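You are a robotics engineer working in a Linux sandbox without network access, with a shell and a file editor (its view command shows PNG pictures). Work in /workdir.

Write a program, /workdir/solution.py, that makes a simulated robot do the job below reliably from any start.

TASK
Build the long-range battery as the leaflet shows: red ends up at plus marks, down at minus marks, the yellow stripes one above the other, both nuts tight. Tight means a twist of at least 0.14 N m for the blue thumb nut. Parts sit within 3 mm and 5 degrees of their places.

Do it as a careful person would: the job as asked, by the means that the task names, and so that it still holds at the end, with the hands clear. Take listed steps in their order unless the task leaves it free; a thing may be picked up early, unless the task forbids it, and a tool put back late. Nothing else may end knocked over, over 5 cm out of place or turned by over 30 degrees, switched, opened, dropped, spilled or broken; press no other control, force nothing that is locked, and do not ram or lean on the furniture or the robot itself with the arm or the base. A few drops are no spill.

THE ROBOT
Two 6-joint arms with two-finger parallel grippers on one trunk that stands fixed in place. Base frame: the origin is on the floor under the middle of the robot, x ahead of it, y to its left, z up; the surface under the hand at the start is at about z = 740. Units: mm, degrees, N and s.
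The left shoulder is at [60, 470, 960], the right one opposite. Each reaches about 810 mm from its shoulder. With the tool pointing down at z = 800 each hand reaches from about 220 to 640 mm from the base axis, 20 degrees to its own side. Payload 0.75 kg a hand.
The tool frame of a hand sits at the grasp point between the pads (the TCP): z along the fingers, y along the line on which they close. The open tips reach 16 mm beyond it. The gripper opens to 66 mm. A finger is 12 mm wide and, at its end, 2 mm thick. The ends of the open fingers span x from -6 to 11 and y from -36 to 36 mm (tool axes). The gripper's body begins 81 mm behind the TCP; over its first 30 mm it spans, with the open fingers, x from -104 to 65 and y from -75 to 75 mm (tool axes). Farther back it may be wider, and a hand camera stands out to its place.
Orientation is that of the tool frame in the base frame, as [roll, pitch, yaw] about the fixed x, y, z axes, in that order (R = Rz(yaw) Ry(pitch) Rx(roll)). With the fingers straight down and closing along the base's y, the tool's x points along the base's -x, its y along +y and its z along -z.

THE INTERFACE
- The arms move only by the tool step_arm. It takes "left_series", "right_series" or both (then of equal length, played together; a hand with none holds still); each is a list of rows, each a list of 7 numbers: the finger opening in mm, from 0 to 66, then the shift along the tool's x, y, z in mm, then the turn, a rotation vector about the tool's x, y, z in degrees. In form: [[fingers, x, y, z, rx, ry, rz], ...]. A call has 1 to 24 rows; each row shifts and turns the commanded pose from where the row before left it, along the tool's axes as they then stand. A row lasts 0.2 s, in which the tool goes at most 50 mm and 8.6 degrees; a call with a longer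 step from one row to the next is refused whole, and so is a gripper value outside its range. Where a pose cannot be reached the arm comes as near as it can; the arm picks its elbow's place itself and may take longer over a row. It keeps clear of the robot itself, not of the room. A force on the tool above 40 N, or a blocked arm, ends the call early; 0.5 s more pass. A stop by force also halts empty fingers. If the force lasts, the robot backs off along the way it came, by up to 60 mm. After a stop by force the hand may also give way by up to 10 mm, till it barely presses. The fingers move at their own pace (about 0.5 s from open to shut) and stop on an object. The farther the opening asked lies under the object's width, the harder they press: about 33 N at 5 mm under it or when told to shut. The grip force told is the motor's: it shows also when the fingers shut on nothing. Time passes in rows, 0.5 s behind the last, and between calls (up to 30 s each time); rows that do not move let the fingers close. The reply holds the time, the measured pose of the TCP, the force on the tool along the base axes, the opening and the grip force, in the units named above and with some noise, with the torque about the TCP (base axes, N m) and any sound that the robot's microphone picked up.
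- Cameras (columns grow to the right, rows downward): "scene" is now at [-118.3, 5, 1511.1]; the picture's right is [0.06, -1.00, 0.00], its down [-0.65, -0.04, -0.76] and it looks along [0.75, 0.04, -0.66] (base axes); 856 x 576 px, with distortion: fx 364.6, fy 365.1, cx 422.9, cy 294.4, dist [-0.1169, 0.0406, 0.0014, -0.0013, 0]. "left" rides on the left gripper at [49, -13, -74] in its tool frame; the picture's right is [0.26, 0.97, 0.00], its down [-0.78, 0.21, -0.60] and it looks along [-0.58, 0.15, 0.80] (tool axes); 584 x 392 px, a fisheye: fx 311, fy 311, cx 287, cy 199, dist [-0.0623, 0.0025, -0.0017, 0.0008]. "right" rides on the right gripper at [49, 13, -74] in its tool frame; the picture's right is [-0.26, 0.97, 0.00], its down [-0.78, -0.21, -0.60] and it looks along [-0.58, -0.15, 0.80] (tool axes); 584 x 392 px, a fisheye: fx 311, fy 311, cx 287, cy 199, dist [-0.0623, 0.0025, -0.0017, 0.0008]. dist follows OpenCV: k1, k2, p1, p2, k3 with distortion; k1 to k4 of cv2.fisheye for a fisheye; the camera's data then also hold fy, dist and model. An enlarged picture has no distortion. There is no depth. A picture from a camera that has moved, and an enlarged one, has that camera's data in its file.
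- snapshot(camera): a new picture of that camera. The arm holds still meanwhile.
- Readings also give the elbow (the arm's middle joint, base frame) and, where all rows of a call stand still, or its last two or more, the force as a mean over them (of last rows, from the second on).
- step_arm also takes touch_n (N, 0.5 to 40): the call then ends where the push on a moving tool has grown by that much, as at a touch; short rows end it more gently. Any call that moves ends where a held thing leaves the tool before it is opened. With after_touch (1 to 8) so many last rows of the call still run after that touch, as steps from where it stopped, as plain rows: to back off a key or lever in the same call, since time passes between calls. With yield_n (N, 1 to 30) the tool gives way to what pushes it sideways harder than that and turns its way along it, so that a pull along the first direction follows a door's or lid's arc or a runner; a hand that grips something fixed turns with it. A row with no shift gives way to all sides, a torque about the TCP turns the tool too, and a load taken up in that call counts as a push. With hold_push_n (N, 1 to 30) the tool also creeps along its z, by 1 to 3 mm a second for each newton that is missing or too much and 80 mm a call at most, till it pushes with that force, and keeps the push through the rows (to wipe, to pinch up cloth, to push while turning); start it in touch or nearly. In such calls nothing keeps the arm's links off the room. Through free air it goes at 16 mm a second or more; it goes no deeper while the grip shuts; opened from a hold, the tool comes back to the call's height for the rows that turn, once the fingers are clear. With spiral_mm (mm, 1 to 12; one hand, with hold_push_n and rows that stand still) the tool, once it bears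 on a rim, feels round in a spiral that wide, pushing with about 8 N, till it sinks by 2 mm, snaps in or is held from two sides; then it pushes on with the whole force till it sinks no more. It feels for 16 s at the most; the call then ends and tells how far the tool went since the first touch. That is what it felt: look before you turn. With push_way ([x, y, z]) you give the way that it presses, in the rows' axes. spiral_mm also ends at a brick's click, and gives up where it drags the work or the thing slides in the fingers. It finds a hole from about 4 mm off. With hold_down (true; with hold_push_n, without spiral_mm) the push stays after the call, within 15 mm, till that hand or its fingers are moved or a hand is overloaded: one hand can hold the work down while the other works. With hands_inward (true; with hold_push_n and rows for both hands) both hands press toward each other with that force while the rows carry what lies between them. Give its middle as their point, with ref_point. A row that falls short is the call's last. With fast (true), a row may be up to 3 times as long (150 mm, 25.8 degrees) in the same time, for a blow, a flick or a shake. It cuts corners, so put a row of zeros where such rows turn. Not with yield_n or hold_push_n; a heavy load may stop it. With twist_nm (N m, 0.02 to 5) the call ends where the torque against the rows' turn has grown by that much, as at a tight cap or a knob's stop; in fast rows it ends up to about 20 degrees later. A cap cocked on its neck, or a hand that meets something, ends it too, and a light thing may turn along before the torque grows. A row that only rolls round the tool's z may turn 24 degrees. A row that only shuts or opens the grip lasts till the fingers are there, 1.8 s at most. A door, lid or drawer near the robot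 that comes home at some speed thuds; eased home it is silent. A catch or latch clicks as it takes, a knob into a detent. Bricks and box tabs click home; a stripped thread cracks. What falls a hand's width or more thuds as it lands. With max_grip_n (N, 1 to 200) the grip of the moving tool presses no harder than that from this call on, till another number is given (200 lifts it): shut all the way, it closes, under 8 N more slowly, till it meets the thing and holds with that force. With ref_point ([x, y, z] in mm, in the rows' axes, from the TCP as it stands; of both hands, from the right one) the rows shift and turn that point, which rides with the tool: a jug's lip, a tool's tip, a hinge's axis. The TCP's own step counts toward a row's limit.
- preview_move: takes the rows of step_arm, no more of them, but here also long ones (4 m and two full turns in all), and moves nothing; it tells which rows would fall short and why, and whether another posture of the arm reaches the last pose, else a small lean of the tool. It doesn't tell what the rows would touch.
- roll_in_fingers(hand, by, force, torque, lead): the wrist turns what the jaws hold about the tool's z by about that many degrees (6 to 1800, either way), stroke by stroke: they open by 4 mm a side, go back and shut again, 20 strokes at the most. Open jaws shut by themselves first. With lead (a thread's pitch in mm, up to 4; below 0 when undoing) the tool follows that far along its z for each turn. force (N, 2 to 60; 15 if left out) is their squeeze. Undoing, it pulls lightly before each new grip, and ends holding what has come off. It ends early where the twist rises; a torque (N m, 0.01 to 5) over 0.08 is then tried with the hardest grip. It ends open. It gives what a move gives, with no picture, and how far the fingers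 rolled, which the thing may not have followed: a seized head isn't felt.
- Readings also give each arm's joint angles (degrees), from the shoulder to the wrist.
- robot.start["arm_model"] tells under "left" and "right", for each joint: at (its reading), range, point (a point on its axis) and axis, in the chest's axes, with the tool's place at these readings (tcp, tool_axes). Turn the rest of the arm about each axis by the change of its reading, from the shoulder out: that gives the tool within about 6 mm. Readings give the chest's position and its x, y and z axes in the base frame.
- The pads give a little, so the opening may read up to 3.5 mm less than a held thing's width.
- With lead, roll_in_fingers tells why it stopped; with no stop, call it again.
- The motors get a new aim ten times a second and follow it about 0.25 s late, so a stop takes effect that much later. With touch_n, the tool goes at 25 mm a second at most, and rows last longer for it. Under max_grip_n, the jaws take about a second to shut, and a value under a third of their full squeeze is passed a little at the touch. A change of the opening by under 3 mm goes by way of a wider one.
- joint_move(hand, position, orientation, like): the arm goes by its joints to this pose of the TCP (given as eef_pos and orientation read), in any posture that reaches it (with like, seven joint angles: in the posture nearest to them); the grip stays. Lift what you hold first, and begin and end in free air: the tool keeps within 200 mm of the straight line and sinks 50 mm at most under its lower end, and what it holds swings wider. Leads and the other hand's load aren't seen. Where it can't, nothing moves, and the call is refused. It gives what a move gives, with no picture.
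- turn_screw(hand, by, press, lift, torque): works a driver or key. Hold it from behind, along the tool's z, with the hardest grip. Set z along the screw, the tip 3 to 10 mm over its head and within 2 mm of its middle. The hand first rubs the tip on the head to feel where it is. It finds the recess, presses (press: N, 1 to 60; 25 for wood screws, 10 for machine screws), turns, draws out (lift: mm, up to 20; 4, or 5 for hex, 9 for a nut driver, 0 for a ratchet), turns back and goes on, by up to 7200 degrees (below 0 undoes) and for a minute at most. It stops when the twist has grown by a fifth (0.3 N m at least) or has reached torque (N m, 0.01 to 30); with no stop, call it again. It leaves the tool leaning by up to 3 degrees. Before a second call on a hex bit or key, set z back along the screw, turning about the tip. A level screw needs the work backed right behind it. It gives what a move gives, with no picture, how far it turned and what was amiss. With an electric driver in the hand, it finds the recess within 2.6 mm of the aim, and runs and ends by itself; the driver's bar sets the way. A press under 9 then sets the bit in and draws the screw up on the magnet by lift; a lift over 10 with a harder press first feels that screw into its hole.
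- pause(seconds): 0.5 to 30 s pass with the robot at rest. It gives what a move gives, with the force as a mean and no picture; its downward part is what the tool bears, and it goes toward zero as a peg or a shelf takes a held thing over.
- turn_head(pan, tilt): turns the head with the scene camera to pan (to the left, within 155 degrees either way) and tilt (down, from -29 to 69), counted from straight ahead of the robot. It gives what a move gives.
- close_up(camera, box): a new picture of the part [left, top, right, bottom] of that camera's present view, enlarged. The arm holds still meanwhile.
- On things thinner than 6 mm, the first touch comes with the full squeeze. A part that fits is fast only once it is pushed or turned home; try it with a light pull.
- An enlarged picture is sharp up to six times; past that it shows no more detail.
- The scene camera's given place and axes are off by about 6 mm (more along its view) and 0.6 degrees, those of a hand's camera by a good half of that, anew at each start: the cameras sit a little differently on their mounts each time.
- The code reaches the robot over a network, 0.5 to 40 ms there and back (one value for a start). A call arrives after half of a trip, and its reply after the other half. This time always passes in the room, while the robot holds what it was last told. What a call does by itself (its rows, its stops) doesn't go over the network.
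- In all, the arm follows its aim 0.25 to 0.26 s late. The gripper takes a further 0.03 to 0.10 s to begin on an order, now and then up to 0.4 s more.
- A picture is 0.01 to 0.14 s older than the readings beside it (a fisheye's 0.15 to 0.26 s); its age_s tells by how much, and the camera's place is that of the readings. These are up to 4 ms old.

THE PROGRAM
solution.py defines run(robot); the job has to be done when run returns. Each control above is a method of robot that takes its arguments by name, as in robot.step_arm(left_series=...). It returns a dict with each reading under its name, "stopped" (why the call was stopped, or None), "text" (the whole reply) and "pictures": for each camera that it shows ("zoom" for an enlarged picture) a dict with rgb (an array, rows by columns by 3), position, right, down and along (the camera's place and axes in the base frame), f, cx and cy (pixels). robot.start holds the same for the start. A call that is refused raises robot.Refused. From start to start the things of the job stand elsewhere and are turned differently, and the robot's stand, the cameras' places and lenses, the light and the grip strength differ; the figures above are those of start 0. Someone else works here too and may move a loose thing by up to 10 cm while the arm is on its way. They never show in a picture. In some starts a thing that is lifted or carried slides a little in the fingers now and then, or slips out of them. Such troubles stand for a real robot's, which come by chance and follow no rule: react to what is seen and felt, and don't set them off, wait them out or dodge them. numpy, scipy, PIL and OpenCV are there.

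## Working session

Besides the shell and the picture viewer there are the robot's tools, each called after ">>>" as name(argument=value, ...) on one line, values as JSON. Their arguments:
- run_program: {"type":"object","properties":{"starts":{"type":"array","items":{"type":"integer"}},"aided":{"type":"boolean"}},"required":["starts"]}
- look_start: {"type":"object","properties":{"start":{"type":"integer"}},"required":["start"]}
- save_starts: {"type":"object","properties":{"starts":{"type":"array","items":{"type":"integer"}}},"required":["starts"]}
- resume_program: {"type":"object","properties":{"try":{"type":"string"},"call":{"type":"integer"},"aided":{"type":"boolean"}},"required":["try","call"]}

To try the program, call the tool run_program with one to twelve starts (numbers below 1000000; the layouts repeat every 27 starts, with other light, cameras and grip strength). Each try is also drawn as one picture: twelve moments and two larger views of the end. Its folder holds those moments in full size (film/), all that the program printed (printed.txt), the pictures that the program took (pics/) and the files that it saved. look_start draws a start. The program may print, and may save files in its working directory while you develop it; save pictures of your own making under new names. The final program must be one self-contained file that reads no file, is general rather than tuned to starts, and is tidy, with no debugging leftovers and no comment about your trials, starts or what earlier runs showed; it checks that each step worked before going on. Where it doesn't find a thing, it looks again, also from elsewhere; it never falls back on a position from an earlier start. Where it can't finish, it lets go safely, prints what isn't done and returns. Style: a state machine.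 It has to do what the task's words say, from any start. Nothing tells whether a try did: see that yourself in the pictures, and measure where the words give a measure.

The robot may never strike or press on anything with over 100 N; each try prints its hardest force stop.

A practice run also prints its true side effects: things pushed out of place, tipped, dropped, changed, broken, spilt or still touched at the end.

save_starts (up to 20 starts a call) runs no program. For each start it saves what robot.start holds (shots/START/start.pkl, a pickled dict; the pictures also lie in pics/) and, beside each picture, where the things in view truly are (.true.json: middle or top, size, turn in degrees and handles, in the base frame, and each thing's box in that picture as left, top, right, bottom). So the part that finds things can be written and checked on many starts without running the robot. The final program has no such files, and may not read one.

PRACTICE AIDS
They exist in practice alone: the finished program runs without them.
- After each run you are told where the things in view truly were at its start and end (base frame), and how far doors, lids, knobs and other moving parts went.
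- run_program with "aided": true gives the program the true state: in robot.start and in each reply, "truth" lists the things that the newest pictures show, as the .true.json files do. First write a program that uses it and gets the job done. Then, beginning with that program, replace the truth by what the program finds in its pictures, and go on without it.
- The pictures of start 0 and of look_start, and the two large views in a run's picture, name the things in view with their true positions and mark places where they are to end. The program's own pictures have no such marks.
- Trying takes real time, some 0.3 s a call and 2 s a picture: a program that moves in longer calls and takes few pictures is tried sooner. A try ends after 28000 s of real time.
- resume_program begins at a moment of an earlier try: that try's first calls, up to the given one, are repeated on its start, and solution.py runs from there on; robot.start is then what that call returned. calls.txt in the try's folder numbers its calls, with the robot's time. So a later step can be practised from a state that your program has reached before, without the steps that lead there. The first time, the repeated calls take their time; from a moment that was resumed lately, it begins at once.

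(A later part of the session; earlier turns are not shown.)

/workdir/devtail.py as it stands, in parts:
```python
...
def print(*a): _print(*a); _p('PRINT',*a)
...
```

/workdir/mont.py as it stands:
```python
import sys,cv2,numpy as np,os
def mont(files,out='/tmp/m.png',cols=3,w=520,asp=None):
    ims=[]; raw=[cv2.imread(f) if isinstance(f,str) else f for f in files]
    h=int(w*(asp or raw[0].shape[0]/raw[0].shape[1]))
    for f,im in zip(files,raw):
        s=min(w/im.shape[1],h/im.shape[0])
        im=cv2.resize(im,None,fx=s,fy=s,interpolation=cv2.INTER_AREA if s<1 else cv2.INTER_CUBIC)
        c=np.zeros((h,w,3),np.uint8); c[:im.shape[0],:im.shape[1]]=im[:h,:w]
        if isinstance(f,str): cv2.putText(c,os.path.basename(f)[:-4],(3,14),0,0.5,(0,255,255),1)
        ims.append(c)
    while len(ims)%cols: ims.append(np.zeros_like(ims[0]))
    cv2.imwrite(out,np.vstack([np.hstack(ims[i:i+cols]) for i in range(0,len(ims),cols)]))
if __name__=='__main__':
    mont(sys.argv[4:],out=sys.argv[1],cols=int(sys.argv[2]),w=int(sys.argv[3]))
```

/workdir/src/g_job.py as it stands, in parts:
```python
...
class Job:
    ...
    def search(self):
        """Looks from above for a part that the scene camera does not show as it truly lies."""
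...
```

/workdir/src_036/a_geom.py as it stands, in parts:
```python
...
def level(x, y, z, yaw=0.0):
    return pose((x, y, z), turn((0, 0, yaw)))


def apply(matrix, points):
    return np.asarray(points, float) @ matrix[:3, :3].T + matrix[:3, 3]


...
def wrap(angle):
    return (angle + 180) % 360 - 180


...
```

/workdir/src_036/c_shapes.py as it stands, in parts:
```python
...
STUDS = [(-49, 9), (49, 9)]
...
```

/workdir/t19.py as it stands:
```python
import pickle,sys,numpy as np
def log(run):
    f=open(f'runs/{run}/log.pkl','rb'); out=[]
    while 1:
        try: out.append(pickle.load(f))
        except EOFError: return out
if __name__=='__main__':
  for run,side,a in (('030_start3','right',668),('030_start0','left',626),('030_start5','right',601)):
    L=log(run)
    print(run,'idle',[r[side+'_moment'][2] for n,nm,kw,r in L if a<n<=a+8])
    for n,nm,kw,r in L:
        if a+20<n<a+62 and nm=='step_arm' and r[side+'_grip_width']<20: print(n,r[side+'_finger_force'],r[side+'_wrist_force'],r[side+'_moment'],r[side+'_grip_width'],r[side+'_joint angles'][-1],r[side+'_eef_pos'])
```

```bash
cd /workdir; cut -c1-300 runs/040_start7/dev.txt | grep -n "" | sed -n '60,150p'
```

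```text
60:#117 t193   grip 20.0 at [396.9  68.  810.2]
61:#118 t194 STATE carry left
62:#123 t200  see sight_load q0.71 n338 s6 [300.6 -68.7 867.7] d [-0.2  0.1  0.4] [ 0.6  0.  -0. ]
63:#123 t200 STATE insert left
64:#125 t201  see sight_holder q0.74 n540 s25 [329.5 -48.5 740.5] d [-0.5  0.1  0.5] [ 0.1 -0.1 -0. ]
65:#128 t204  see sight_holder q0.80 n666 s8 [329.7 -48.4 740.3] d [ 0.3  0.1 -0.2] [-0.1 -0.   0. ]
66:#132 t208  see sight_holder q0.84 n740 s0 [329.7 -48.4 740.1] d [-0.   0.  -0.2] [ 0.   0.1 -0. ]
67:#141 t218   aim 0.7 calls 9 elbow 54 [0.08, -0.22, 0.1, -0.12, 0.0, 0.11]
68:#142 t220   dip 2.3
69:#146 t225 STATE review left
70:#148 t226  see sight_holder q0.83 n796 s6 [329.4 -48.3 740.5] d [-0.3  0.1  0.4] [ 0.  -0.  -0.2]
71:#148 t226    parts [0.91, 0.89] yaw 75.2
72:#148 t226 PRINT red-up cell built in
73:#148 t226 STATE survey left
74:#153 t233   holder [329.8 -48.2] 75 [('rack', 394, 217), ('rack', 475, -105), ('lid', 514, 385), ('red-d', 388, 177), ('red-d', 487, -145), ('red-d', 463, -64), ('red-u', 565, -33), ('nut', 405, -282), ('nut', 593, -304)]
75:#153 t233 STATE choose left
76:#153 t233   move red-up cell right c5 [564.5 -33.3 740. ] [40. 68. 40.  3. 44. -7.] -> [351.1 -53.9 745. ] [  45.   62.   50.   25.   84. -126.] [  0. -22.]
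77:#153 t233 STATE calibrate right
78:#158 t242  see calibrate q0.75 n473 s55 [334.3 -53.6 739.3] d [ 4.5 -5.3 -0.7] [-1.3  1.6  0.2]
79:#158 t242   cal [-0.1 -0.1  0.   1.7 -1.  -0.4 -0.2 -5.7 -0.2  0.   0. ]
80:#161 t247  see calibrate q0.92 n557 s15 [329.  -48.  739.3] d [-0.8  0.3 -0.7] [-0.1  0.1 -0.2]
81:#161 t247   cal [ 0.1  0.2 -0.4  1.8 -1.  -0.3  1.  -8.5  0.4  0.  -0. ]
82:#165 t255  see calibrate q0.86 n508 s15 [329.5 -48.  740.1] d [-0.3  0.3  0.1] [ 0.1 -0.1  0.1]
83:#165 t255   cal [-0.   0.3 -0.4  1.8 -0.9 -0.4  0.3 -7.6  0.3  0.  -0.1]
84:#168 t262 STATE choose right
85:#168 t262   move red-up cell right c6 [564.5 -33.3 740. ] [ 38.  67.  45.  20.  38. -36.] -> [351.1 -53.9 745. ] [  43.   61.   55.   33.   79. -119.] [  0. -22.]
86:#168 t262 STATE fetch right
87:#172 t269  see sight q0.90 n182 s30 [563.  -32.6 741.1] d [-1.5  0.7  1.1] [-0.1 -0.2 -0. ]
88:#175 t272  see sight q0.91 n329 s12 [562.3 -33.  740.8] d [-0.7 -0.5 -0.3] [ 0.1  0.4 -0. ]
89:#177 t275   grip 20.0 at [561.4 -34.4 810.7]
90:#178 t277 STATE carry right
91:#179 t277 !! step_arm stopped in row 5 (right hand): the held thing left the tool; the commanded pose is now the 
92:#179 t279 PRINT carry: stopped in row 5 (right hand): the held thing left the tool; the commanded pose is now the measured one
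93:#179 t279 STATE recover right
94:#181 t281 STATE survey right
95:#187 t290   holder [329.8 -48.2] 75 [('rack', 394, 217), ('rack', 475, -105), ('lid', 514, 385), ('red-d', 388, 177), ('red-d', 487, -145), ('red-d', 463, -64), ('nut', 405, -282), ('nut', 592, -304), ('red-u', 540, -29)]
96:#187 t290 STATE choose right
97:#187 t290 PRINT choose: there is no way to build the red-up cell in
98:#187 t290 STATE recover right
99:#188 t293 STATE survey right
100:#190 t293   holder [329.8 -48.2] 75 [('rack', 394, 217), ('rack', 475, -105), ('lid', 514, 385), ('red-d', 388, 177), ('red-d', 487, -145), ('red-d', 463, -64), ('nut', 405, -282), ('nut', 592, -304), ('red-u', 540, -29)]
101:#190 t293 STATE choose right
102:#190 t293 STATE search right
103:#202 t321   holder [329.8 -48.2] 75 [('rack', 394, 217), ('rack', 475, -105), ('lid', 514, 385), ('red-d', 388, 177), ('red-d', 487, -145), ('red-d', 463, -64), ('nut', 405, -282), ('nut', 592, -304), ('red-u', 540, -29)]
104:#202 t321 STATE choose right
105:#202 t321 PRINT choose: there is no way to build the red-up cell in
106:#202 t321 STATE recover right
107:#203 t324 STATE survey right
108:#205 t324   holder [329.9 -48.2] 75 [('rack', 394, 217), ('rack', 475, -105), ('lid', 514, 385), ('red-d', 388, 177), ('red-d', 487, -145), ('red-d', 463, -64), ('nut', 405, -282), ('nut', 593, -304), ('red-u', 540, -29)]
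109:#205 t324 STATE choose right
110:#205 t324 STATE search right
111:#211 t342   holder [329.9 -48.2] 75 [('rack', 394, 217), ('rack', 475, -105), ('lid', 514, 385), ('red-d', 388, 177), ('red-d', 487, -145), ('red-d', 463, -64), ('nut', 405, -282), ('nut', 593, -304), ('red-u', 540, -29)]
112:#211 t342 STATE choose right
113:#211 t342 PRINT choose: there is no way to build the red-up cell in
114:#211 t342 STATE recover right
115:#212 t346 STATE survey right
116:#214 t346   holder [329.9 -48.3] 75 [('rack', 394, 217), ('rack', 475, -105), ('lid', 514, 385), ('red-d', 388, 177), ('red-d', 487, -145), ('red-d', 463, -64), ('nut', 405, -282), ('nut', 593, -304), ('red-u', 540, -29)]
117:#214 t346 STATE choose right
118:#214 t346 STATE search right
119:#226 t374   holder [329.9 -48.3] 75 [('rack', 394, 217), ('rack', 475, -105), ('lid', 514, 385), ('red-d', 388, 177), ('red-d', 487, -145), ('red-d', 463, -64), ('nut', 405, -282), ('nut', 593, -304), ('red-u', 540, -29)]
120:#226 t374 STATE choose right
121:#226 t374 PRINT choose: there is no way to build the red-up cell in
122:#226 t374 STATE recover right
123:#227 t377 STATE survey right
124:#229 t377   holder [329.9 -48.3] 75 [('rack', 394, 217), ('rack', 475, -105), ('lid', 514, 385), ('red-d', 388, 177), ('red-d', 487, -145), ('red-d', 463, -64), ('nut', 405, -282), ('nut', 593, -304), ('red-u', 540, -29)]
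125:#229 t377 STATE choose right
126:#229 t377 STATE search right
127:#241 t407   holder [329.9 -48.3] 75 [('rack', 394, 217), ('rack', 475, -105), ('lid', 514, 385), ('red-d', 388, 177), ('red-d', 487, -145), ('red-d', 463, -64), ('nut', 405, -282), ('nut', 593, -304), ('red-u', 540, -29)]
128:#241 t407 STATE choose right
129:#241 t407 PRINT choose: there is no way to build the red-up cell in
130:#241 t407 STATE recover right
131:#242 t410 STATE survey right
132:#244 t410   holder [329.9 -48.3] 75 [('rack', 394, 217), ('rack', 475, -105), ('lid', 514, 385), ('red-d', 388, 177), ('red-d', 487, -145), ('red-d', 463, -64), ('nut', 405, -282), ('nut', 593, -304), ('red-u', 540, -29)]
133:#244 t410 STATE choose right
134:#244 t410 STATE search right
135:#256 t441   holder [329.9 -48.3] 75 [('rack', 394, 217), ('rack', 475, -105), ('lid', 514, 385), ('red-d', 388, 177), ('red-d', 487, -145), ('red-d', 463, -64), ('nut', 405, -282), ('nut', 593, -304), ('red-u', 540, -29)]
136:#256 t441 STATE choose right
137:#256 t441 PRINT choose: there is no way to build the red-up cell in
138:#256 t441 STATE recover right
139:#257 t445 STATE survey right
140:#259 t445   holder [329.9 -48.3] 75 [('rack', 394, 217), ('rack', 475, -105), ('lid', 514, 385), ('red-d', 388, 177), ('red-d', 487, -145), ('red-d', 463, -64), ('nut', 405, -282), ('nut', 592, -304), ('red-u', 540, -29)]
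141:#259 t445 STATE choose right
142:#259 t445 STATE search right
143:#271 t475   holder [329.9 -48.3] 75 [('rack', 394, 217), ('rack', 475, -105), ('lid', 514, 385), ('red-d', 388, 177), ('red-d', 487, -145), ('red-d', 463, -64), ('nut', 405, -282), ('nut', 592, -304), ('red-u', 540, -29)]
144:#271 t475 STATE choose right
145:#271 t475 PRINT choose: there is no way to build the red-up cell in
146:#271 t475 STATE recover right
147:#272 t478 STATE survey right
148:#274 t478   holder [329.9 -48.3] 75 [('rack', 394, 217), ('rack', 475, -105), ('lid', 514, 385), ('red-d', 388, 177), ('red-d', 487, -145), ('red-d', 463, -64), ('nut', 405, -282), ('nut', 592, -304), ('red-u', 540, -29)]
149:#274 t478 STATE choose right
150:#274 t478 STATE search right
```

```bash
cd /workdir; n=$(grep -n "STATE tighten" runs/040_start8/dev.txt | head -1 | cut -d: -f1); tail -n +$n runs/040_start8/dev.txt | cut -c1-150 | grep -vE "twist .* g 3" | head -330
```

```text
#639 t920 STATE tighten right
#651 t931  see sight_holder q0.86 n323 s4 [292.4 -26.1 739.8] d [ 0.2 -0.   0.2] [-0.   0.   0.1]
#651 t931    miss [ 1.2 -1.2 -4.5] trim [0.06, -0.15, 0.26] holder [292.4 -26.1] 86.7
#656 t935  see sight_holder q0.85 n319 s4 [292.3 -26.1 739.7] d [-0.2  0.1 -0.1] [ 0.1  0.  -0. ]
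#656 t935    miss [ 0.9 -1.1 -2.5] trim [0.1, -0.4, 0.2] holder [292.3 -26.1] 86.7
#657 t938   grip 17.5 at [284.1  20.  839.9]
#658 t938   twist 0.11 g 17.5
#659 t940   twist 0.13 g 17.5
#661 t940  see sight_holder q0.99 n698 s4 [292.6 -27.9 740.4] d [ 0.3 -1.8  0.7] [-0.1 -0.2 -0.6]
#662 t942   twist 0.16 g 17.5
#664 t943  see sight_holder q0.92 n610 s4 [290.6 -30.  740.4] d [-2.  -2.1  0. ] [-0.2  0.   1.3]
#669 t949  see sight_holder q0.83 n301 s4 [289.2 -33.5 739.6] d [-1.4 -3.5 -0.8] [-0.2  0.2  0.2]
#669 t949    miss [-4.2  0.9 -1.7] trim [0.1, -0.4, 0.2] holder [289.2 -33.5] 87.5
#674 t954  see sight_holder q0.88 n330 s4 [289.4 -33.8 739.4] d [ 0.2 -0.3 -0.2] [-0.1  0.   0. ]
#674 t954    miss [ 2.2 -1.7 -1. ] trim [0.13, -0.86, 0.87] holder [289.4 -33.8] 87.5
#679 t958  see sight_holder q0.86 n312 s4 [289.3 -33.7 739.7] d [-0.   0.1  0.2] [ 0.  0. -0.]
#679 t958    miss [-0.1 -0.8 -0.2] trim [0.19, -0.75, 0.54] holder [289.3 -33.7] 87.5
#680 t960   grip 17.5 at [280.1  13.1 841.7]
#681 t961   twist 0.19 g 17.3
#683 t962  see sight_holder q0.95 n662 s4 [291.5 -35.7 739.6] d [ 2.1 -2.  -0.1] [-0.5  0.3 -1.3]
#688 t968  see sight_holder q0.88 n313 s4 [290.7 -35.1 739.5] d [-0.8  0.7 -0.1] [ 0.5 -0.3 -0.8]
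#688 t968    miss [1.7 3.  1.1] trim [0.19, -0.75, 0.54] holder [290.7 -35.1] 85.4
#693 t972  see sight_holder q0.87 n308 s4 [291.1 -35.1 739.7] d [0.4 0.  0.2] [-0.  -0.   0.4]
#693 t972    miss [0.3 2.2 1.3] trim [-0.03, -0.62, 0.41] holder [291.1 -35.1] 85.8
#698 t976  see sight_holder q0.86 n315 s4 [290.8 -35.  739.5] d [-0.3  0.1 -0.3] [ 0. -0.  0.]
#698 t976    miss [-0.2 -0.7  1.9] trim [-0.17, -0.53, 0.41] holder [290.8 -35. ] 85.9
#699 t978   grip 17.3 at [283.4  12.3 843.6]
#700 t980   twist 0.2 g 17.8
#702 t980  see sight_holder q0.97 n815 s4 [290.9 -36.  739.7] d [ 0.1 -1.   0.3] [ 0.1  0.4 -0. ]
#703 t982   twist 0.16 g 17.8
#705 t983  see sight_holder q0.22 n708 s4 [291.8 -36.  738.6] d [ 0.8 -0.  -1.1] [ 0.   0.  -0.4]
#707 t985  see sight_holder q0.97 n683 s25 [290.3 -44.4 740.1] d [-0.6 -8.4  0.4] [ 0.1 -0.3 -7.2]
#712 t992  see sight_holder q0.82 n332 s4 [290.3 -44.7 739.6] d [-0.1 -0.3 -0.5] [-0.1 -0.   0.1]
#712 t992    miss [-0.5  0.6 -1.8] trim [-0.17, -0.53, 0.41] holder [290.3 -44.7] 78.8
#713 t994   grip 17.5 at [289.2   3.4 840.1]
#714 t995   twist 0.2 g 17.8
#716 t996  see sight_holder q0.95 n707 s4 [291.8 -46.4 739.7] d [ 1.5 -1.7  0.2] [-0.2  0.4 -1.3]
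#717 t998   twist 0.1 g 16.8
#719 t998  see sight_holder q0.51 n666 s4 [293.8 -47.1 740.1] d [ 2.  -0.7  0.4] [ 0.3  0.1 -5.4]
#721 t1000  see sight_holder q0.98 n646 s25 [290.8 -54.8 740.2] d [-2.9 -7.7  0.1] [ 0.2 -0.3 -0.2]
#726 t1007  see sight_holder q0.78 n355 s4 [291.9 -58.9 739.6] d [ 1.  -4.1 -0.6] [-0.3 -0.1 -0.4]
#726 t1007    miss [-1.8  3.8 -1.4] trim [-0.17, -0.53, 0.41] holder [291.9 -58.9] 71.4
#731 t1012  see sight_holder q0.75 n372 s4 [291.4 -58.7 739.5] d [-0.4  0.1 -0.1] [ 0.  -0.1  0. ]
#731 t1012    miss [ 1.4 -2.2 -1. ] trim [-0.38, -0.86, 0.85] holder [291.4 -58.7] 71.4
#736 t1016  see sight_holder q0.76 n373 s4 [291.7 -58.8 739.7] d [ 0.2 -0.   0.2] [-0.  0.  0.]
#736 t1016    miss [ 1.4 -2.   0.1] trim [-0.26, -0.8, 0.62] holder [291.7 -58.8] 71.4
#741 t1020  see sight_holder q0.76 n372 s4 [291.8 -59.  739.6] d [ 0.1 -0.2 -0.2] [-0.1  0.   0. ]
#741 t1020    miss [-2.1 -1.6  2.3] trim [-0.17, -0.65, 0.36] holder [291.8 -59. ] 71.4
#746 t1026  see sight_holder q0.78 n372 s4 [291.6 -58.8 739.7] d [-0.2  0.1  0.2] [-0.   0.  -0.1]
#746 t1026    miss [-0.9 -1.9  1.8] trim [-0.02, -0.56, 0.48] holder [291.6 -58.8] 71.4
#747 t1028   grip 17.8 at [297.8 -11.5 843.2]
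#748 t1029   twist 0.15 g 17.8
#750 t1030  see sight_holder q0.96 n602 s4 [292.  -60.1 739.8] d [ 0.4 -1.2  0. ] [-0.   0.4 -0. ]
#751 t1032   twist 0.22 g 17.8
#753 t1032  see sight_holder q0.25 n687 s4 [295.4 -60.  739.2] d [ 3.5  0.  -0.6] [ 0.   0.1 -1.2]
#755 t1034  see sight_holder q0.96 n635 s25 [292.  -67.7 740. ] d [ 0.  -7.6  0.3] [ 0.2 -0.2 -6.1]
#760 t1041  see sight_holder q0.76 n398 s4 [292.1 -68.9 739.6] d [ 0.1 -1.2 -0.4] [-0.2 -0.2 -0.5]
#760 t1041    miss [-1.4  2.4  0.2] trim [-0.02, -0.56, 0.48] holder [292.1 -68.9] 64.8
#765 t1046  see sight_holder q0.76 n421 s4 [292.4 -69.  739.7] d [ 0.3 -0.1  0. ] [-0.  0. -0.]
#765 t1046    miss [ 2.1  0.2 -1.6] trim [-0.14, -0.7, 0.75] holder [292.4 -69. ] 64.8
#770 t1050  see sight_holder q0.77 n422 s4 [292.5 -68.8 739.8] d [0.  0.2 0.1] [-0.  -0.   0.1]
#770 t1050    miss [ 1.5 -1.2 -0.7] trim [-0.2, -0.7, 0.55] holder [292.5 -68.8] 64.9
#771 t1053   grip 17.8 at [301.9 -23.7 841.5]
#772 t1054   twist 0.21 g 17.8
#774 t1055  see sight_holder q0.94 n433 s4 [294.  -71.  740.1] d [ 1.5 -2.2  0.3] [-0.1  0.4 -2.5]
#775 t1056   twist -0.03 g 15.1
#777 t1058  see sight_holder q0.13 n824 s4 [276.8 -65.3 739.9] d [-17.2   5.7  -0.2] [  0.   -0.  -20.6]
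#779 t1059  see sight_holder q0.40 n660 s25 [299.2 -81.1 739.2] d [  5.2 -10.   -0.9] [-0.4 -0.  -5.1]
#780 t1059 !! step_arm stopped in row 1 (right hand): the held thing left the tool; the commanded pose is now the 
#780 t1062 PRINT tighten: stopped in row 1 (right hand): the held thing left the tool; the commanded pose is now the measured one
#780 t1062 STATE recover right
#782 t1065 STATE survey right
#788 t1075   holder [296.8 -83.3] 56 [('rack', 463, 181), ('rack', 414, -49)]
#788 t1075 STATE choose right
#788 t1075 STATE reach_nut right
#794 t1090  see sight_holder q0.84 n343 s25 [297.  -82.8 739.9] d [ 0.2  0.5 -0.1] [-0.3 -0.  -0.1]
#795 t1093 STATE tighten right
#807 t1102  see sight_holder q0.77 n498 s4 [297.1 -83.  739.6] d [ 0.1 -0.2 -0.3] [-0.1  0.1 -0. ]
#807 t1102    miss [ 1.2  0.3 -4.3] trim [0.0, 0.0, 0.0] holder [297.1 -83. ] 55.5
#812 t1107  see sight_holder q0.79 n497 s4 [296.8 -82.8 739.8] d [-0.2  0.2  0.2] [0. 0. 0.]
#812 t1107    miss [ 0.1  0.3 -3.6] trim [-0.04, -0.31, 0.02] holder [296.8 -82.8] 55.6
#817 t1111  see sight_holder q0.79 n495 s4 [296.9 -82.8 739.8] d [ 0.1 -0.   0. ] [ 0. -0.  0.]
#817 t1111    miss [ 0.7  0.1 -2.2] trim [-0.06, -0.62, 0.15] holder [296.9 -82.8] 55.6
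#818 t1114   grip 17.5 at [314.3 -39.8 839.5]
#819 t1115   twist 0.16 g 17.5
#821 t1116  see sight_holder q0.95 n385 s4 [298.  -84.4 739.7] d [ 1.1 -1.6 -0.1] [-0.   0.1 -2.2]
#826 t1121  see sight_holder q0.78 n508 s4 [298.  -84.5 740. ] d [-0.  -0.2  0.3] [-0.  -0.   0.2]
#826 t1121    miss [ 1.9  1.3 -1.3] trim [-0.06, -0.62, 0.15] holder [298.  -84.5] 53.6
#831 t1125  see sight_holder q0.80 n509 s4 [298.  -84.5 739.7] d [ 0.   0.  -0.3] [ 0.  -0.  -0.1]
#831 t1125    miss [-0.6  1.  -0.3] trim [-0.18, -0.64, 0.01] holder [298.  -84.5] 53.6
#832 t1127   grip 17.3 at [317.8 -41.1 841.7]
#833 t1128   twist 0.15 g 17.5
#835 t1129  see sight_holder q0.87 n414 s4 [297.7 -84.5 740.4] d [-0.3 -0.   0.7] [ 0.7  0.3 -0.8]
#836 t1131   twist 0.2 g 17.5
#838 t1132  see sight_holder q0.18 n874 s4 [290.4 -83.6 740.2] d [-7.3  0.9 -0.2] [-0.1 -0.1 -6.2]
#840 t1134  see sight_holder q0.94 n613 s25 [299.  -91.7 739.9] d [ 1.3 -7.2 -0.4] [-0.4 -0.2 -5.9]
#845 t1141  see sight_holder q0.82 n564 s4 [300.  -92.4 739.7] d [ 1.  -0.7 -0.2] [-0.2 -0.1 -0.7]
#845 t1141    miss [-1.1  2.9 -0.1] trim [-0.18, -0.64, 0.01] holder [300.  -92.4] 46.2
#850 t1146  see sight_holder q0.82 n575 s4 [300.2 -92.4 739.8] d [0.1 0.  0.1] [-0.  -0.1 -0. ]
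#850 t1146    miss [ 1.  -0.6 -0.2] trim [-0.35, -0.78, 0.27] holder [300.2 -92.4] 46.2
#851 t1148   grip 17.3 at [324.9 -53.2 841.7]
#852 t1149   twist 0.21 g 17.3
#854 t1150  see sight_holder q0.95 n340 s4 [301.9 -94.  739.5] d [ 1.7 -1.6 -0.3] [-0.1 -0.2 -2.3]
#855 t1152   twist 0.2 g 17.3
#857 t1153  see sight_holder q0.21 n788 s4 [293.3 -89.  740.2] d [-8.6  5.   0.7] [ 0.   0.1 -6.7]
#859 t1155  see sight_holder q0.95 n601 s25 [ 301.7 -101.1  740.1] d [-0.2 -7.   0.6] [ 0.2  0.5 -5.9]
#864 t1161  see sight_holder q0.80 n603 s4 [ 304.1 -106.1  739.9] d [ 2.4 -5.  -0.2] [-0.2 -0.1 -2.4]
#864 t1161    miss [-1.9  7.2  0.3] trim [-0.35, -0.78, 0.27] holder [ 304.1 -106.1] 35.6
#869 t1166  see sight_holder q0.78 n662 s4 [ 304.3 -106.2  739.7] d [ 0.1 -0.1 -0.2] [ 0.  -0.1 -0. ]
#869 t1166    miss [-0.  -5.9  0.7] trim [-0.79, -1.05, 0.78] holder [ 304.3 -106.2] 35.6
#874 t1170  see sight_holder q0.80 n666 s4 [ 304.1 -106.3  740. ] d [-0.2 -0.1  0.2] [ 0.1  0.  -0. ]
#874 t1170    miss [ 0.1 -6.3  1.2] trim [-0.39, -0.85, 0.52] holder [ 304.1 -106.3] 35.6
#879 t1175  see sight_holder q0.79 n644 s4 [ 304.3 -105.9  740.1] d [0.3 0.3 0.2] [-0.  -0.1 -0.1]
#879 t1175    miss [ 0.8 -3.2  1.9] trim [0.03, -0.6, 0.22] holder [ 304.3 -105.9] 35.5
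#884 t1179  see sight_holder q0.79 n633 s4 [ 303.8 -106.3  739.9] d [-0.5 -0.3 -0.2] [-0.   0.1  0. ]
#884 t1179    miss [-0.6 -0.2  3.3] trim [0.22, -0.3, -0.07] holder [ 303.8 -106.3] 35.5
#884 t1179 PRINT tighten: the fingers do not settle round the nut
#884 t1179 STATE recover right
#885 t1182 STATE survey right
#892 t1196   holder [ 303.8 -106.4] 36 [('rack', 463, 181), ('rack', 414, -49)]
#892 t1196 STATE choose right
#892 t1196 STATE reach_nut right
#898 t1211  see sight_holder q0.88 n448 s25 [ 304.1 -105.9  740.1] d [0.3 0.5 0.1] [-0.3  0.1 -0.3]
#899 t1214 STATE tighten right
#911 t1223  see sight_holder q0.79 n636 s4 [ 304.1 -106.1  739.7] d [-0.  -0.2 -0.4] [-0.  0.  0.]
#911 t1223    miss [ 1.4  0.1 -3.5] trim [0.0, 0.0, 0.0] holder [ 304.1 -106.1] 35.5
#912 t1225   grip 17.5 at [335.3 -72.1 838.5]
#913 t1226   twist 0.11 g 17.8
#915 t1227  see sight_holder q0.92 n322 s4 [ 304.3 -106.6  739.8] d [ 0.3 -0.5  0.1] [-0.  -0.2 -0.9]
#916 t1228   twist 0.12 g 17.3
#918 t1230  see sight_holder q0.23 n846 s4 [ 302.  -108.   739.7] d [-2.4 -1.4 -0.1] [ 0.  -0.1 -0.3]
#920 t1231  see sight_holder q0.95 n572 s25 [ 303.4 -111.6  739.8] d [-0.9 -5.   0. ] [ 0.2  0.3 -5.1]
#925 t1237  see sight_holder q0.76 n617 s4 [ 305.  -115.2  740. ] d [ 1.6 -3.6  0.1] [-0.2 -0.1 -2.2]
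#925 t1237    miss [-0.6  7.  -3.3] trim [0.0, 0.0, 0.0] holder [ 305.  -115.2] 27.3
#930 t1242  see sight_holder q0.78 n648 s4 [ 305.  -115.2  739.7] d [ 0.  -0.  -0.3] [ 0.  -0.  -0.1]
#930 t1242    miss [ 1.5 -1.6 -4. ] trim [-0.47, -0.49, 0.46] holder [ 305.  -115.2] 27.2
#935 t1246  see sight_holder q0.76 n651 s4 [ 305.2 -115.2  739.8] d [0.2 0.  0.1] [ 0. -0.  0.]
#935 t1246    miss [ 1.2 -1.7 -2.4] trim [-0.39, -0.72, 0.36] holder [ 305.2 -115.2] 27.2
#936 t1248   grip 17.8 at [342.  -87.5 839.8]
#937 t1249   twist 0.2 g 17.8
#939 t1250  see sight_holder q0.90 n313 s4 [ 306.1 -117.7  739.6] d [ 0.9 -2.5 -0.2] [-0.  -0.1 -3.2]
#940 t1252   twist 0.16 g 17.5
#942 t1253  see sight_holder q0.91 n538 s4 [ 305.2 -121.4  739.9] d [-0.9 -3.8  0.2] [ 0.1  0.3 -3.8]
#947 t1259  see sight_holder q0.72 n624 s4 [ 306.9 -126.2  739.8] d [ 1.7 -4.8 -0.1] [-0.2  0.  -2.9]
#947 t1259    miss [-0.9  5.9 -0.4] trim [-0.39, -0.72, 0.36] holder [ 306.9 -126.2] 17.3
#952 t1263  see sight_holder q0.77 n653 s4 [ 307.1 -125.9  739.8] d [0.2 0.3 0. ] [ 0.1 -0.2 -0.2]
#952 t1263    miss [ 0.8 -4.2 -0.1] trim [-0.78, -0.95, 0.7] holder [ 307.1 -125.9] 17.1
#957 t1268  see sight_holder q0.77 n652 s4 [ 307.3 -125.9  739.7] d [ 0.2 -0.  -0.1] [0. 0. 0.]
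#957 t1268    miss [ 0.7 -4.4  0.2] trim [-0.51, -0.81, 0.45] holder [ 307.3 -125.9] 17.1
#962 t1273  see sight_holder q0.78 n652 s4 [ 307.3 -125.8  740. ] d [0.  0.1 0.2] [-0.  0.  0.]
#962 t1273    miss [ 0.4 -4.1  0.9] trim [-0.22, -0.65, 0.2] holder [ 307.3 -125.8] 17.1
#967 t1277  see sight_holder q0.77 n654 s4 [ 307.3 -125.9  740.1] d [ 0.  -0.   0.1] [-0.  0. -0.]
#967 t1277    miss [ 0.1 -1.3  2.2] trim [0.06, -0.45, -0.03] holder [ 307.3 -125.9] 17.1
#968 t1280   grip 17.5 at [ 349.4 -104.1  844.6]
#969 t1280   twist 0.23 g 17.8
#971 t1282  see sight_holder q0.82 n297 s4 [ 307.4 -126.1  739.8] d [ 0.1 -0.2 -0.3] [ 0.1 -0.2 -0.7]
#972 t1284   twist 0.19 g 17.8
#974 t1284  see sight_holder q0.91 n642 s4 [ 306.7 -128.1  739.4] d [-0.7 -2.1 -0.4] [ 0.   0.3 -1.7]
#975 t1286   twist 0.23 g 17.5
#977 t1287  see sight_holder q0.97 n673 s4 [ 304.3 -133.2  739.7] d [-2.4 -5.   0.3] [ 0.1  0.1 -4.4]
#982 t1294  see sight_holder q0.77 n677 s4 [ 303.2 -135.4  740. ] d [-1.  -2.3  0.3] [-0.2 -0.1 -1.1]
#982 t1294    miss [-3.5  3.7 -0.5] trim [0.06, -0.45, -0.03] holder [ 303.2 -135.4] 9.3
#987 t1298  see sight_holder q0.77 n682 s4 [ 303.  -135.6  739.8] d [-0.3 -0.1 -0.2] [-0.  -0.1 -0. ]
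#987 t1298    miss [ 1.3  0.7 -0.6] trim [-0.12, -0.79, 0.51] holder [ 303.  -135.6] 9.2
#988 t1300   grip 17.5 at [ 346.3 -120.6  841.5]
#989 t1301   twist 0.18 g 17.3
#991 t1302  see sight_holder q0.80 n360 s4 [ 302.8 -137.1  739.8] d [-0.2 -1.5  0.1] [-0.1 -0.1 -1.7]
#992 t1304   twist 0.16 g 17.5
#994 t1305  see sight_holder q0.88 n422 s4 [ 302.8 -140.1  739.5] d [-0.  -3.  -0.3] [-0.4  0.1 -2.4]
#999 t1311  see sight_holder q0.75 n676 s4 [ 303.5 -141.9  739.8] d [ 0.7 -1.8  0.3] [ 0.4  0.  -2. ]
#999 t1311    miss [ 0.9  5.  -1. ] trim [-0.12, -0.79, 0.51] holder [ 303.5 -141.9] 3.2
#1004 t1316  see sight_holder q0.74 n635 s4 [ 303.7 -141.7  739.8] d [ 0.1  0.2 -0. ] [ 0.1  0.1 -0.1]
#1004 t1316    miss [ 2.  -2.  -0.4] trim [-0.5, -0.94, 0.62] holder [ 303.7 -141.7] 3.1
#1009 t1320  see sight_holder q0.76 n636 s4 [ 303.5 -141.6  739.9] d [-0.1  0.1  0.1] [ 0. -0. -0.]
#1009 t1320    miss [ 2.  -2.   0.3] trim [-0.4, -0.8, 0.34] holder [ 303.5 -141.6] 3.1
#1014 t1325  see sight_holder q0.76 n638 s4 [ 303.8 -141.7  739.9] d [ 0.3 -0.1 -0. ] [-0.  -0.  -0.1]
#1014 t1325    miss [ 0.2 -1.5  1.6] trim [-0.31, -0.61, 0.04] holder [ 303.8 -141.7] 3.0
#1015 t1327   grip 17.3 at [ 350.7 -131.1  843.4]
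#1016 t1328   twist 0.15 g 17.5
#1018 t1329  see sight_holder q0.79 n391 s4 [ 304.1 -142.8  740. ] d [ 0.2 -1.1  0.2] [ 0.  -0.1 -1.4]
#1019 t1331   twist 0.14 g 17.5
#1021 t1332  see sight_holder q0.90 n398 s4 [ 304.1 -144.9  739.5] d [ 0.1 -2.1 -0.6] [ 0.  -0.1 -2.1]
#1022 t1334   twist 0.12 g 16.6
#1024 t1335  see sight_holder q0.96 n653 s4 [ 300.1 -149.2  740.1] d [-4.1 -4.3  0.7] [ 0.2  0.2 -4.6]
#1024 t1335 PRINT nut tightened with up to 0.17 N m
#1028 t1340  see sight_holder q0.17 n554 s4 [ 298.3 -145.9  741.3] d [-1.8  3.2  1.2] [ 0.  -0.  -6.9]
#1030 t1342  see sight_holder q0.36 n494 s25 [ 310.7 -144.3  727.1] d [ 10.6   4.8 -13.1] [ 0.3 -0.2  5.5]
#1030 t1342 PRINT tighten: the holder is not where it was
#1030 t1342 STATE recover right
#1031 t1344 STATE survey right
#1038 t1358   holder [ 323.8 -146.4] 1 [('rack', 414, -49), ('rack', 463, 181)]
#1038 t1358 STATE choose right
#1038 t1358 STATE reach_nut right
#1044 t1373  see sight_holder q0.84 n502 s25 [ 324.  -146.3  739.9] d [ 0.2  0.1 -0.1] [-0.4 -0.  -0.2]
#1045 t1376 STATE tighten right
#1057 t1385  see sight_holder q0.74 n630 s4 [ 324.1 -146.3  739.7] d [ 0.2  0.  -0.2] [-0. -0.  0.]
#1057 t1385    miss [ 0.9 -1.3 -4.8] trim [0.0, 0.0, 0.0] holder [ 324.1 -146.3] 0.8
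#1062 t1390  see sight_holder q0.76 n641 s4 [ 324.1 -146.4  739.7] d [-0.1 -0.1 -0. ] [-0.  0. -0.]
#1062 t1390    miss [ 0.2 -0.9 -3.1] trim [0.07, -0.37, 0.02] holder [ 324.1 -146.4] 0.8
#1063 t1392   grip 17.3 at [ 370.7 -137.6  838.9]
#1064 t1392   twist 0.2 g 17.5
#1066 t1394  see sight_holder q0.80 n396 s4 [ 323.9 -146.9  739.6] d [-0.1 -0.5 -0.1] [ 0.  -0.2 -0.8]
#1067 t1395   twist 0.15 g 17.3
#1069 t1396  see sight_holder q0.91 n388 s4 [ 323.6 -149.4  739.4] d [-0.3 -2.6 -0.2] [ 0.1 -0.4 -3.2]
#1070 t1398   twist 0.08 g 16.3
#1072 t1399  see sight_holder q0.95 n658 s4 [ 319.2 -153.5  739.9] d [-4.4 -4.1  0.4] [ 0.1  0.5 -4.1]
#1077 t1405  see sight_holder q0.37 n568 s4 [ 318.7 -158.4  740.1] d [-0.5 -5.   0.2] [-0.2  0.1  0.5]
#1079 t1407  see sight_holder q0.80 n506 s25 [ 325.  -159.6  739.8] d [ 6.3 -1.1 -0.3] [-0.1 -0.1  0.3]
#1079 t1407    miss [ 2.6  7.1 -1.9] trim [0.07, -0.37, 0.02] holder [ 325.  -159.6] -6.4
#1084 t1411  see sight_holder q0.76 n548 s4 [ 325.  -159.7  739.7] d [-0.  -0.1 -0.1] [-0.  0. -0.]
#1084 t1411    miss [ 1.  -2.6 -1.3] trim [-0.52, -0.55, 0.07] holder [ 325.  -159.7] -6.4
#1089 t1415  see sight_holder q0.76 n547 s4 [ 325.  -159.3  740. ] d [-0.   0.4  0.2] [ 0. -0. -0.]
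#1089 t1415    miss [ 0.1 -2.3  0.2] trim [-0.35, -0.56, -0.09] holder [ 325.  -159.3] -6.5
#1094 t1420  see sight_holder q0.77 n547 s4 [ 324.9 -159.3  739.8] d [-0.   0.  -0.1] [0.1 0.  0. ]
#1094 t1420    miss [-1.3 -2.3  1.3] trim [-0.18, -0.48, -0.19] holder [ 324.9 -159.3] -6.4
#1099 t1424  see sight_holder q0.78 n556 s4 [ 325.1 -159.2  739.8] d [ 0.2  0.1 -0.1] [-0. -0.  0.]
#1099 t1424    miss [-1.4 -1.1  1.8] trim [0.01, -0.39, -0.18] holder [ 325.1 -159.2] -6.4
#1100 t1426   grip 17.3 at [ 374.2 -156.1  843.6]
#1101 t1427   twist 0.21 g 17.5
#1103 t1428  see sight_holder q0.82 n433 s4 [ 325.2 -159.4  739.8] d [ 0.1 -0.2 -0. ] [ 0.  -0.  -0.2]
#1104 t1430   twist 0.18 g 17.3
#1106 t1431  see sight_holder q0.92 n536 s4 [ 325.2 -159.5  739. ] d [-0.  -0.  -0.8] [ 0.1 -0.2 -0.2]
#1107 t1432   twist 0.15 g 16.6
#1109 t1434  see sight_holder q0.95 n888 s4 [ 325.4 -158.7  740.7] d [0.2 0.8 1.7] [-1.5  0.3  0.2]
#1109 t1434 PRINT nut tightened with up to 0.13 N m
#1113 t1438  see sight_holder q0.75 n575 s4 [ 325.7 -159.3  739.8] d [ 0.4 -0.6 -0.9] [1.3 0.  0.2]
#1113 t1438    miss [-0.6 -1.4  3. ] trim [0.01, -0.39, -0.18] holder [ 325.7 -159.3] -6.4
#1114 t1440 STATE reach_nut right
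#1119 t1445  see sight_holder q0.95 n562 s25 [ 325.2 -158.4  740. ] d [-0.5  0.9 -0. ] [-0.2  0.2 -0.1]
#1120 t1447 STATE tighten right
#1132 t1456  see sight_holder q0.90 n666 s4 [ 324.9 -158.6  739.7] d [-0.2 -0.2 -0.2] [-0.2 -0.   0.1]
#1132 t1456    miss [ 0.9 -2.7 -1.8] trim [0.0, 0.0, 0.0] holder [ 324.9 -158.6] -6.4
#1137 t1461  see sight_holder q0.89 n669 s4 [ 325.  -158.5  739.8] d [0.  0.  0.1] [-0.  0.  0.]
#1137 t1461    miss [ 0.6 -1.8 -0.9] trim [0.2, -0.09, -0.12] holder [ 325.  -158.5] -6.4
#1138 t1463   grip 17.8 at [ 275.8 -146.1  841.1]
#1139 t1464   twist 0.12 g 17.5
#1141 t1465  see sight_holder q0.93 n655 s4 [ 325.  -159.1  739.7] d [ 0.  -0.5 -0.1] [-0.1  0.   0.2]
#1142 t1466   twist 0.21 g 17.5
#1144 t1467  see sight_holder q0.87 n645 s4 [ 324.5 -160.1  739.6] d [-0.5 -1.  -0.1] [ 0.3 -0.1  0.6]
#1145 t1469   twist 0.21 g 17.8
#1147 t1470  see sight_holder q0.81 n639 s4 [ 324.  -160.7  739.3] d [-0.5 -0.6 -0.3] [ 0.2 -0.2  0.1]
#1152 t1476  see sight_holder q0.90 n666 s4 [ 323.3 -161.   739.6] d [-0.6 -0.3  0.3] [-0.3  0.1  0.1]
#1152 t1476    miss [-1.8  0.  -1.4] trim [0.2, -0.09, -0.12] holder [ 323.3 -161. ] -5.4
#1157 t1480  see sight_holder q0.89 n664 s4 [ 323.2 -161.3  739.7] d [-0.1 -0.3  0.1] [-0.1  0.  -0. ]
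#1157 t1480    miss [-0.3 -0.4 -0.3] trim [0.26, -0.36, 0.12] holder [ 323.2 -161.3] -5.4
#1158 t1482   grip 17.5 at [ 273.7 -149.   841.4]
#1159 t1483   twist 0.15 g 17.3
#1161 t1484  see sight_holder q0.92 n652 s4 [ 323.1 -161.   739.6] d [-0.1  0.3 -0.1] [-0.   0.1 -0. ]
#1162 t1486   twist 0.17 g 17.8
#1164 t1487  see sight_holder q0.83 n661 s4 [ 321.9 -162.5  740.3] d [-1.2 -1.5  0.7] [0.4 0.1 1. ]
#1165 t1489   twist 0.21 g 17.5
#1167 t1490  see sight_holder q0.92 n801 s4 [ 315.  -176.5  739.6] d [ -6.9 -14.   -0.7] [ -0.1  -0.3 -16.2]
#1167 t1490 PRINT nut tightened with up to 0.14 N m
#1171 t1494  see sight_holder q0.87 n719 s4 [ 314.9 -176.5  739.7] d [-0.2 -0.   0.1] [-0.2  0.1  0.2]
#1171 t1494    miss [-4.5  2.9  0.7] trim [0.26, -0.36, 0.12] holder [ 314.9 -176.5] -20.4
#1172 t1497 STATE reach_nut right
#1177 t1501  see sight_holder q0.86 n353 s25 [ 314.9 -176.8  739.9] d [ 0.  -0.3 -0.1] [-0.5 -0.1 -0.2]
#1178 t1503 STATE tighten right
#1190 t1513  see sight_holder q0.75 n435 s4 [ 315.1 -176.8  739.6] d [ 0.2  0.  -0.3] [-0.1 -0.1  0.2]
#1190 t1513    miss [ 1.8 -0.7 -2.2] trim [0.0, 0.0, 0.0] holder [ 315.1 -176.8] -20.3
#1195 t1517  see sight_holder q0.73 n436 s4 [ 314.7 -176.8  739.5] d [-0.4  0.  -0.1] [-0.  0.  0.]
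#1195 t1517    miss [ 1.1 -0.9 -1.6] trim [0.01, -0.1, -0.14] holder [ 314.7 -176.8] -20.3
#1196 t1519   grip 17.8 at [ 360.8 -186.7  840.4]
#1197 t1520   twist 0.2 g 17.8
#1199 t1521  see sight_holder q0.81 n554 s4 [ 315.1 -177.5  740. ] d [ 0.4 -0.7  0.4] [ 0.1  0.1 -0.7]
#1200 t1523   twist 0.2 g 17.8
#1202 t1524  see sight_holder q0.84 n311 s4 [ 314.9 -179.1  739.6] d [-0.2 -1.6 -0.4] [-0.1 -0.1 -2.2]
#1203 t1525   twist 0.19 g 17.5
#1205 t1526  see sight_holder q0.95 n598 s4 [ 311.1 -181.3  739.7] d [-3.8 -2.2  0.1] [ 0.2  0.3 -3.9]
#1210 t1532  see sight_holder q0.43 n452 s4 [ 313.1 -182.3  738.3] d [ 2.  -0.9 -1.4] [ 0.2 -0.2 -3. ]
#1212 t1534  see sight_holder q0.79 n427 s25 [ 311.  -186.   738.8] d [-2.1 -3.8  0.5] [ 0.1 -0.  -0.6]
#1212 t1534    miss [-6.3  5.9 -0.8] trim [0.01, -0.1, -0.14] holder [ 311. -186.] -30.6
#1217 t1539  see sight_holder q0.82 n391 s4 [ 311.1 -185.7  739.7] d [0.1 0.3 0.9] [-0.4  0.1 -0. ]
#1217 t1539    miss [ 3.8 -1.5 -1.2] trim [-0.29, -0.7, 0.76] holder [ 311.1 -185.7] -30.7
#1222 t1543  see sight_holder q0.83 n389 s4 [ 311.4 -186.1  739.7] d [ 0.3 -0.3 -0. ] [-0.  -0.   0.1]
#1222 t1543    miss [ 2.9 -2.4  0.9] trim [-0.27, -0.57, 0.37] holder [ 311.4 -186.1] -30.6
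#1227 t1548  see sight_holder q0.78 n437 s4 [ 311. -186.  740.] d [-0.4  0.1  0.2] [-0.2  0.1  0.1]
#1227 t1548    miss [ 0.1 -1.4  3.3] trim [-0.16, -0.23, -0.05] holder [ 311. -186.] -30.5
#1232 t1552  see sight_holder q0.79 n433 s4 [ 311.2 -186.2  739.5] d [ 0.2 -0.2 -0.4] [ 0.2 -0.1 -0. ]
#1232 t1552    miss [-1.  -0.7  1.9] trim [-0.04, 0.16, -0.22] holder [ 311.2 -186.2] -30.6
#1233 t1554   grip 17.5 at [ 356.9 -203.9  843.6]
#1234 t1555   twist 0.22 g 17.8
#1236 t1556  see sight_holder q0.79 n532 s4 [ 311.3 -186.2  739.7] d [0.1 0.  0.2] [-0.  -0.  -0.1]
#1237 t1558   twist 0.27 g 17.8
#1239 t1559  see sight_holder q0.87 n279 s4 [ 311.2 -186.4  739.6] d [-0.1 -0.3 -0.1] [-0.1 -0.  -0.5]
#1240 t1560   twist 0.23 g 17.8
#1242 t1561  see sight_holder q0.94 n697 s4 [ 310.4 -186.   739.6] d [-0.8  0.4  0.1] [ 0.3  0.5 -0.3]
#1247 t1567  see sight_holder q0.82 n432 s4 [ 310.8 -186.7  739.3] d [ 0.4 -0.7 -0.3] [-0.  -0.3 -0.1]
#1247 t1567    miss [-2.9  1.6  1.4] trim [-0.04, 0.16, -0.22] holder [ 310.8 -186.7] -31.5
#1252 t1571  see sight_holder q0.82 n431 s4 [ 311.1 -186.8  739.4] d [ 0.3 -0.1  0.1] [-0.  -0.1 -0. ]
#1252 t1571    miss [-1.3 -0.2 -0.6] trim [-0.09, 0.09, 0.08] holder [ 311.1 -186.8] -31.5
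#1253 t1573   grip 17.5 at [ 356.1 -205.   840.7]
#1254 t1574   twist 0.2 g 17.5
#1256 t1575  see sight_holder q0.78 n530 s4 [ 311.1 -188.   739.9] d [ 0.  -1.2  0.5] [-0.2 -0.  -0.5]
#1256 t1575 PRINT nut tightened with up to 0.19 N m
#1260 t1580  see sight_holder q0.82 n430 s4 [ 311.  -187.8  739.6] d [-0.1  0.2 -0.4] [ 0.2  0.  -0.3]
#1260 t1580    miss [-0.6  1.4 -0.6] trim [-0.09, 0.09, 0.08] holder [ 311.  -187.8] -32.3
#1261 t1582 STATE survey right
#1268 t1596   holder [ 311.1 -187.6] -32 [('rack', 414, -49), ('rack', 463, 181)]
#1268 t1596 STATE choose right
#1268 t1596 STATE inspect right
#1272 t1603  see sight_holder q0.82 n658 s25 [ 310.8 -188.1  739.8] d [-0.3 -0.5 -0.2] [-0.5 -0.3 -0.2]
#1275 t1608 PRINT the battery is built
```

```bash
cd /workdir; cat > t24.py <<'E'
from lib import *
from t19 import log
import re
rows=[]
for run in ('037_start1','037_start3','037_start4','039_start2','040_start8','040_start9','040_start10'):
    L={n:r for n,nm,kw,r in log(run)}; side=None; H=None; pend=None
    for line in open(f'runs/{run}/dev.txt'):
        n=int(line.split()[0][1:])
        if 'STATE' in line: side=line.split()[-1]; pend=None
        m=re.search(r'miss .* holder \[\s*(\S+)\s+(\S+?)\s*\] (\S+)',line)
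        if m: H=np.array([float(x) for x in m.groups()]); pend=None; continue
        m=re.search(r'twist (\S+) g (\S+)',line)
        if m and float(m.group(2))<20:
            a,b=L[n-1] if side+'_orientation' in L[n-1] else L[n-2],L[n]
            R=Rotation.from_euler('xyz',b[side+'_orientation'],degrees=True).as_matrix(); step=46 if b[side+'_finger_force']<28 else 12
            pend=(float(m.group(1)),float(m.group(2)),np.degrees(np.arctan2(R[1,0],R[0,0]))+step/2,np.array(b[side+'_eef_pos']),b[side+'_finger_force']); continue
        m=re.search(r'see sight_holder q(\S+) n\d+ s\d+ \[(.*?)\] d \[(.*?)\] \[(.*?)\]',line)
        if m and pend and float(m.group(1))>0.6:
            p=np.array(m.group(2).split(),float); dy=float(m.group(4).split()[2]); H2=np.r_[p[:2],H[2]+dy]
            T1,T2=level(*H[:2],0,H[2]),level(*H2[:2],0,H2[2])
            st=min(STUDS,key=lambda s:norm(apply(T1,(*s,0))[:2]-pend[3][:2])); n1,n2=apply(T1,(*st,0)),apply(T2,(*st,0))
            ang=wrap(pend[2]-np.degrees(np.arctan2(*(H[:2]-n1[:2])[::-1])))
            rows.append((run,pend[4],ang,pend[0],pend[1],norm(n2-n1),dy)); H=H2; pend=None
for weak in (True,False):
    R=np.array([r[1:] for r in rows if (r[1]<28)==weak]); print('weak' if weak else 'strong',len(R),sorted({(r[0],round(r[1])) for r in rows if (r[1]<28)==weak}))
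    for lo in range(-180,180,30):
        s=R[(R[:,1]>=lo)&(R[:,1]<lo+30)]
        if len(s): print(lo,lo+30,'n',len(s),'Mz %.3f'%s[:,2].mean(),'g min %.1f'%s[:,3].min(),'nut moved %.1f max %.1f'%(s[:,4].mean(),s[:,4].max()),'dyaw %.1f'%s[:,5].mean())
E
python3 t24.py
```

```text
weak 134 [('037_start1', 25), ('037_start1', 26), ('037_start1', 27), ('037_start3', 25), ('037_start3', 26), ('037_start4', 20), ('037_start4', 21), ('037_start4', 22), ('040_start10', 23), ('040_start8', 25), ('040_start8', 26), ('040_start8', 27)]
-180 -150 n 12 Mz 0.180 g min 0.0 nut moved 2.3 max 8.6 dyaw -1.7
-150 -120 n 8 Mz 0.205 g min 17.4 nut moved 1.5 max 3.5 dyaw -1.8
-120 -90 n 10 Mz 0.184 g min 17.5 nut moved 2.4 max 4.8 dyaw -4.4
-90 -60 n 6 Mz 0.193 g min 17.5 nut moved 1.1 max 3.3 dyaw -1.6
-60 -30 n 17 Mz 0.188 g min 17.5 nut moved 1.6 max 5.7 dyaw -1.3
-30 0 n 15 Mz 0.190 g min 17.4 nut moved 1.5 max 2.7 dyaw 0.5
0 30 n 3 Mz 0.143 g min 17.5 nut moved 3.4 max 4.1 dyaw 1.3
30 60 n 12 Mz 0.174 g min 17.3 nut moved 1.3 max 3.1 dyaw 0.3
60 90 n 16 Mz 0.178 g min 16.3 nut moved 5.1 max 11.3 dyaw -2.4
90 120 n 11 Mz 0.173 g min 16.8 nut moved 5.2 max 11.0 dyaw -2.6
120 150 n 15 Mz 0.166 g min 16.2 nut moved 3.0 max 5.3 dyaw -1.5
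150 180 n 9 Mz 0.201 g min 17.3 nut moved 2.6 max 5.4 dyaw -1.5
strong 97 [('039_start2', 32), ('039_start2', 33), ('040_start10', 32), ('040_start10', 33), ('040_start10', 34), ('040_start9', 32), ('040_start9', 33), ('040_start9', 34)]
-180 -150 n 10 Mz 0.217 g min 17.3 nut moved 0.7 max 1.2 dyaw -1.3
-150 -120 n 6 Mz 0.232 g min 17.4 nut moved 0.8 max 1.6 dyaw -0.7
-120 -90 n 8 Mz 0.194 g min 17.2 nut moved 0.8 max 2.1 dyaw -0.2
-90 -60 n 10 Mz 0.201 g min 17.4 nut moved 0.9 max 2.0 dyaw -0.9
-60 -30 n 11 Mz 0.185 g min 17.2 nut moved 1.0 max 2.4 dyaw -1.4
-30 0 n 14 Mz 0.211 g min 17.2 nut moved 0.7 max 1.8 dyaw 0.2
0 30 n 8 Mz 0.210 g min 17.3 nut moved 0.5 max 0.7 dyaw -0.1
30 60 n 10 Mz 0.191 g min 17.2 nut moved 0.7 max 1.8 dyaw -0.7
60 90 n 4 Mz 0.188 g min 17.6 nut moved 0.6 max 0.9 dyaw -0.2
90 120 n 7 Mz 0.179 g min 17.2 nut moved 1.2 max 2.6 dyaw -0.3
120 150 n 5 Mz 0.188 g min 17.2 nut moved 1.1 max 1.6 dyaw -0.5
150 180 n 4 Mz 0.175 g min 17.3 nut moved 1.0 max 2.2 dyaw -0.3
```

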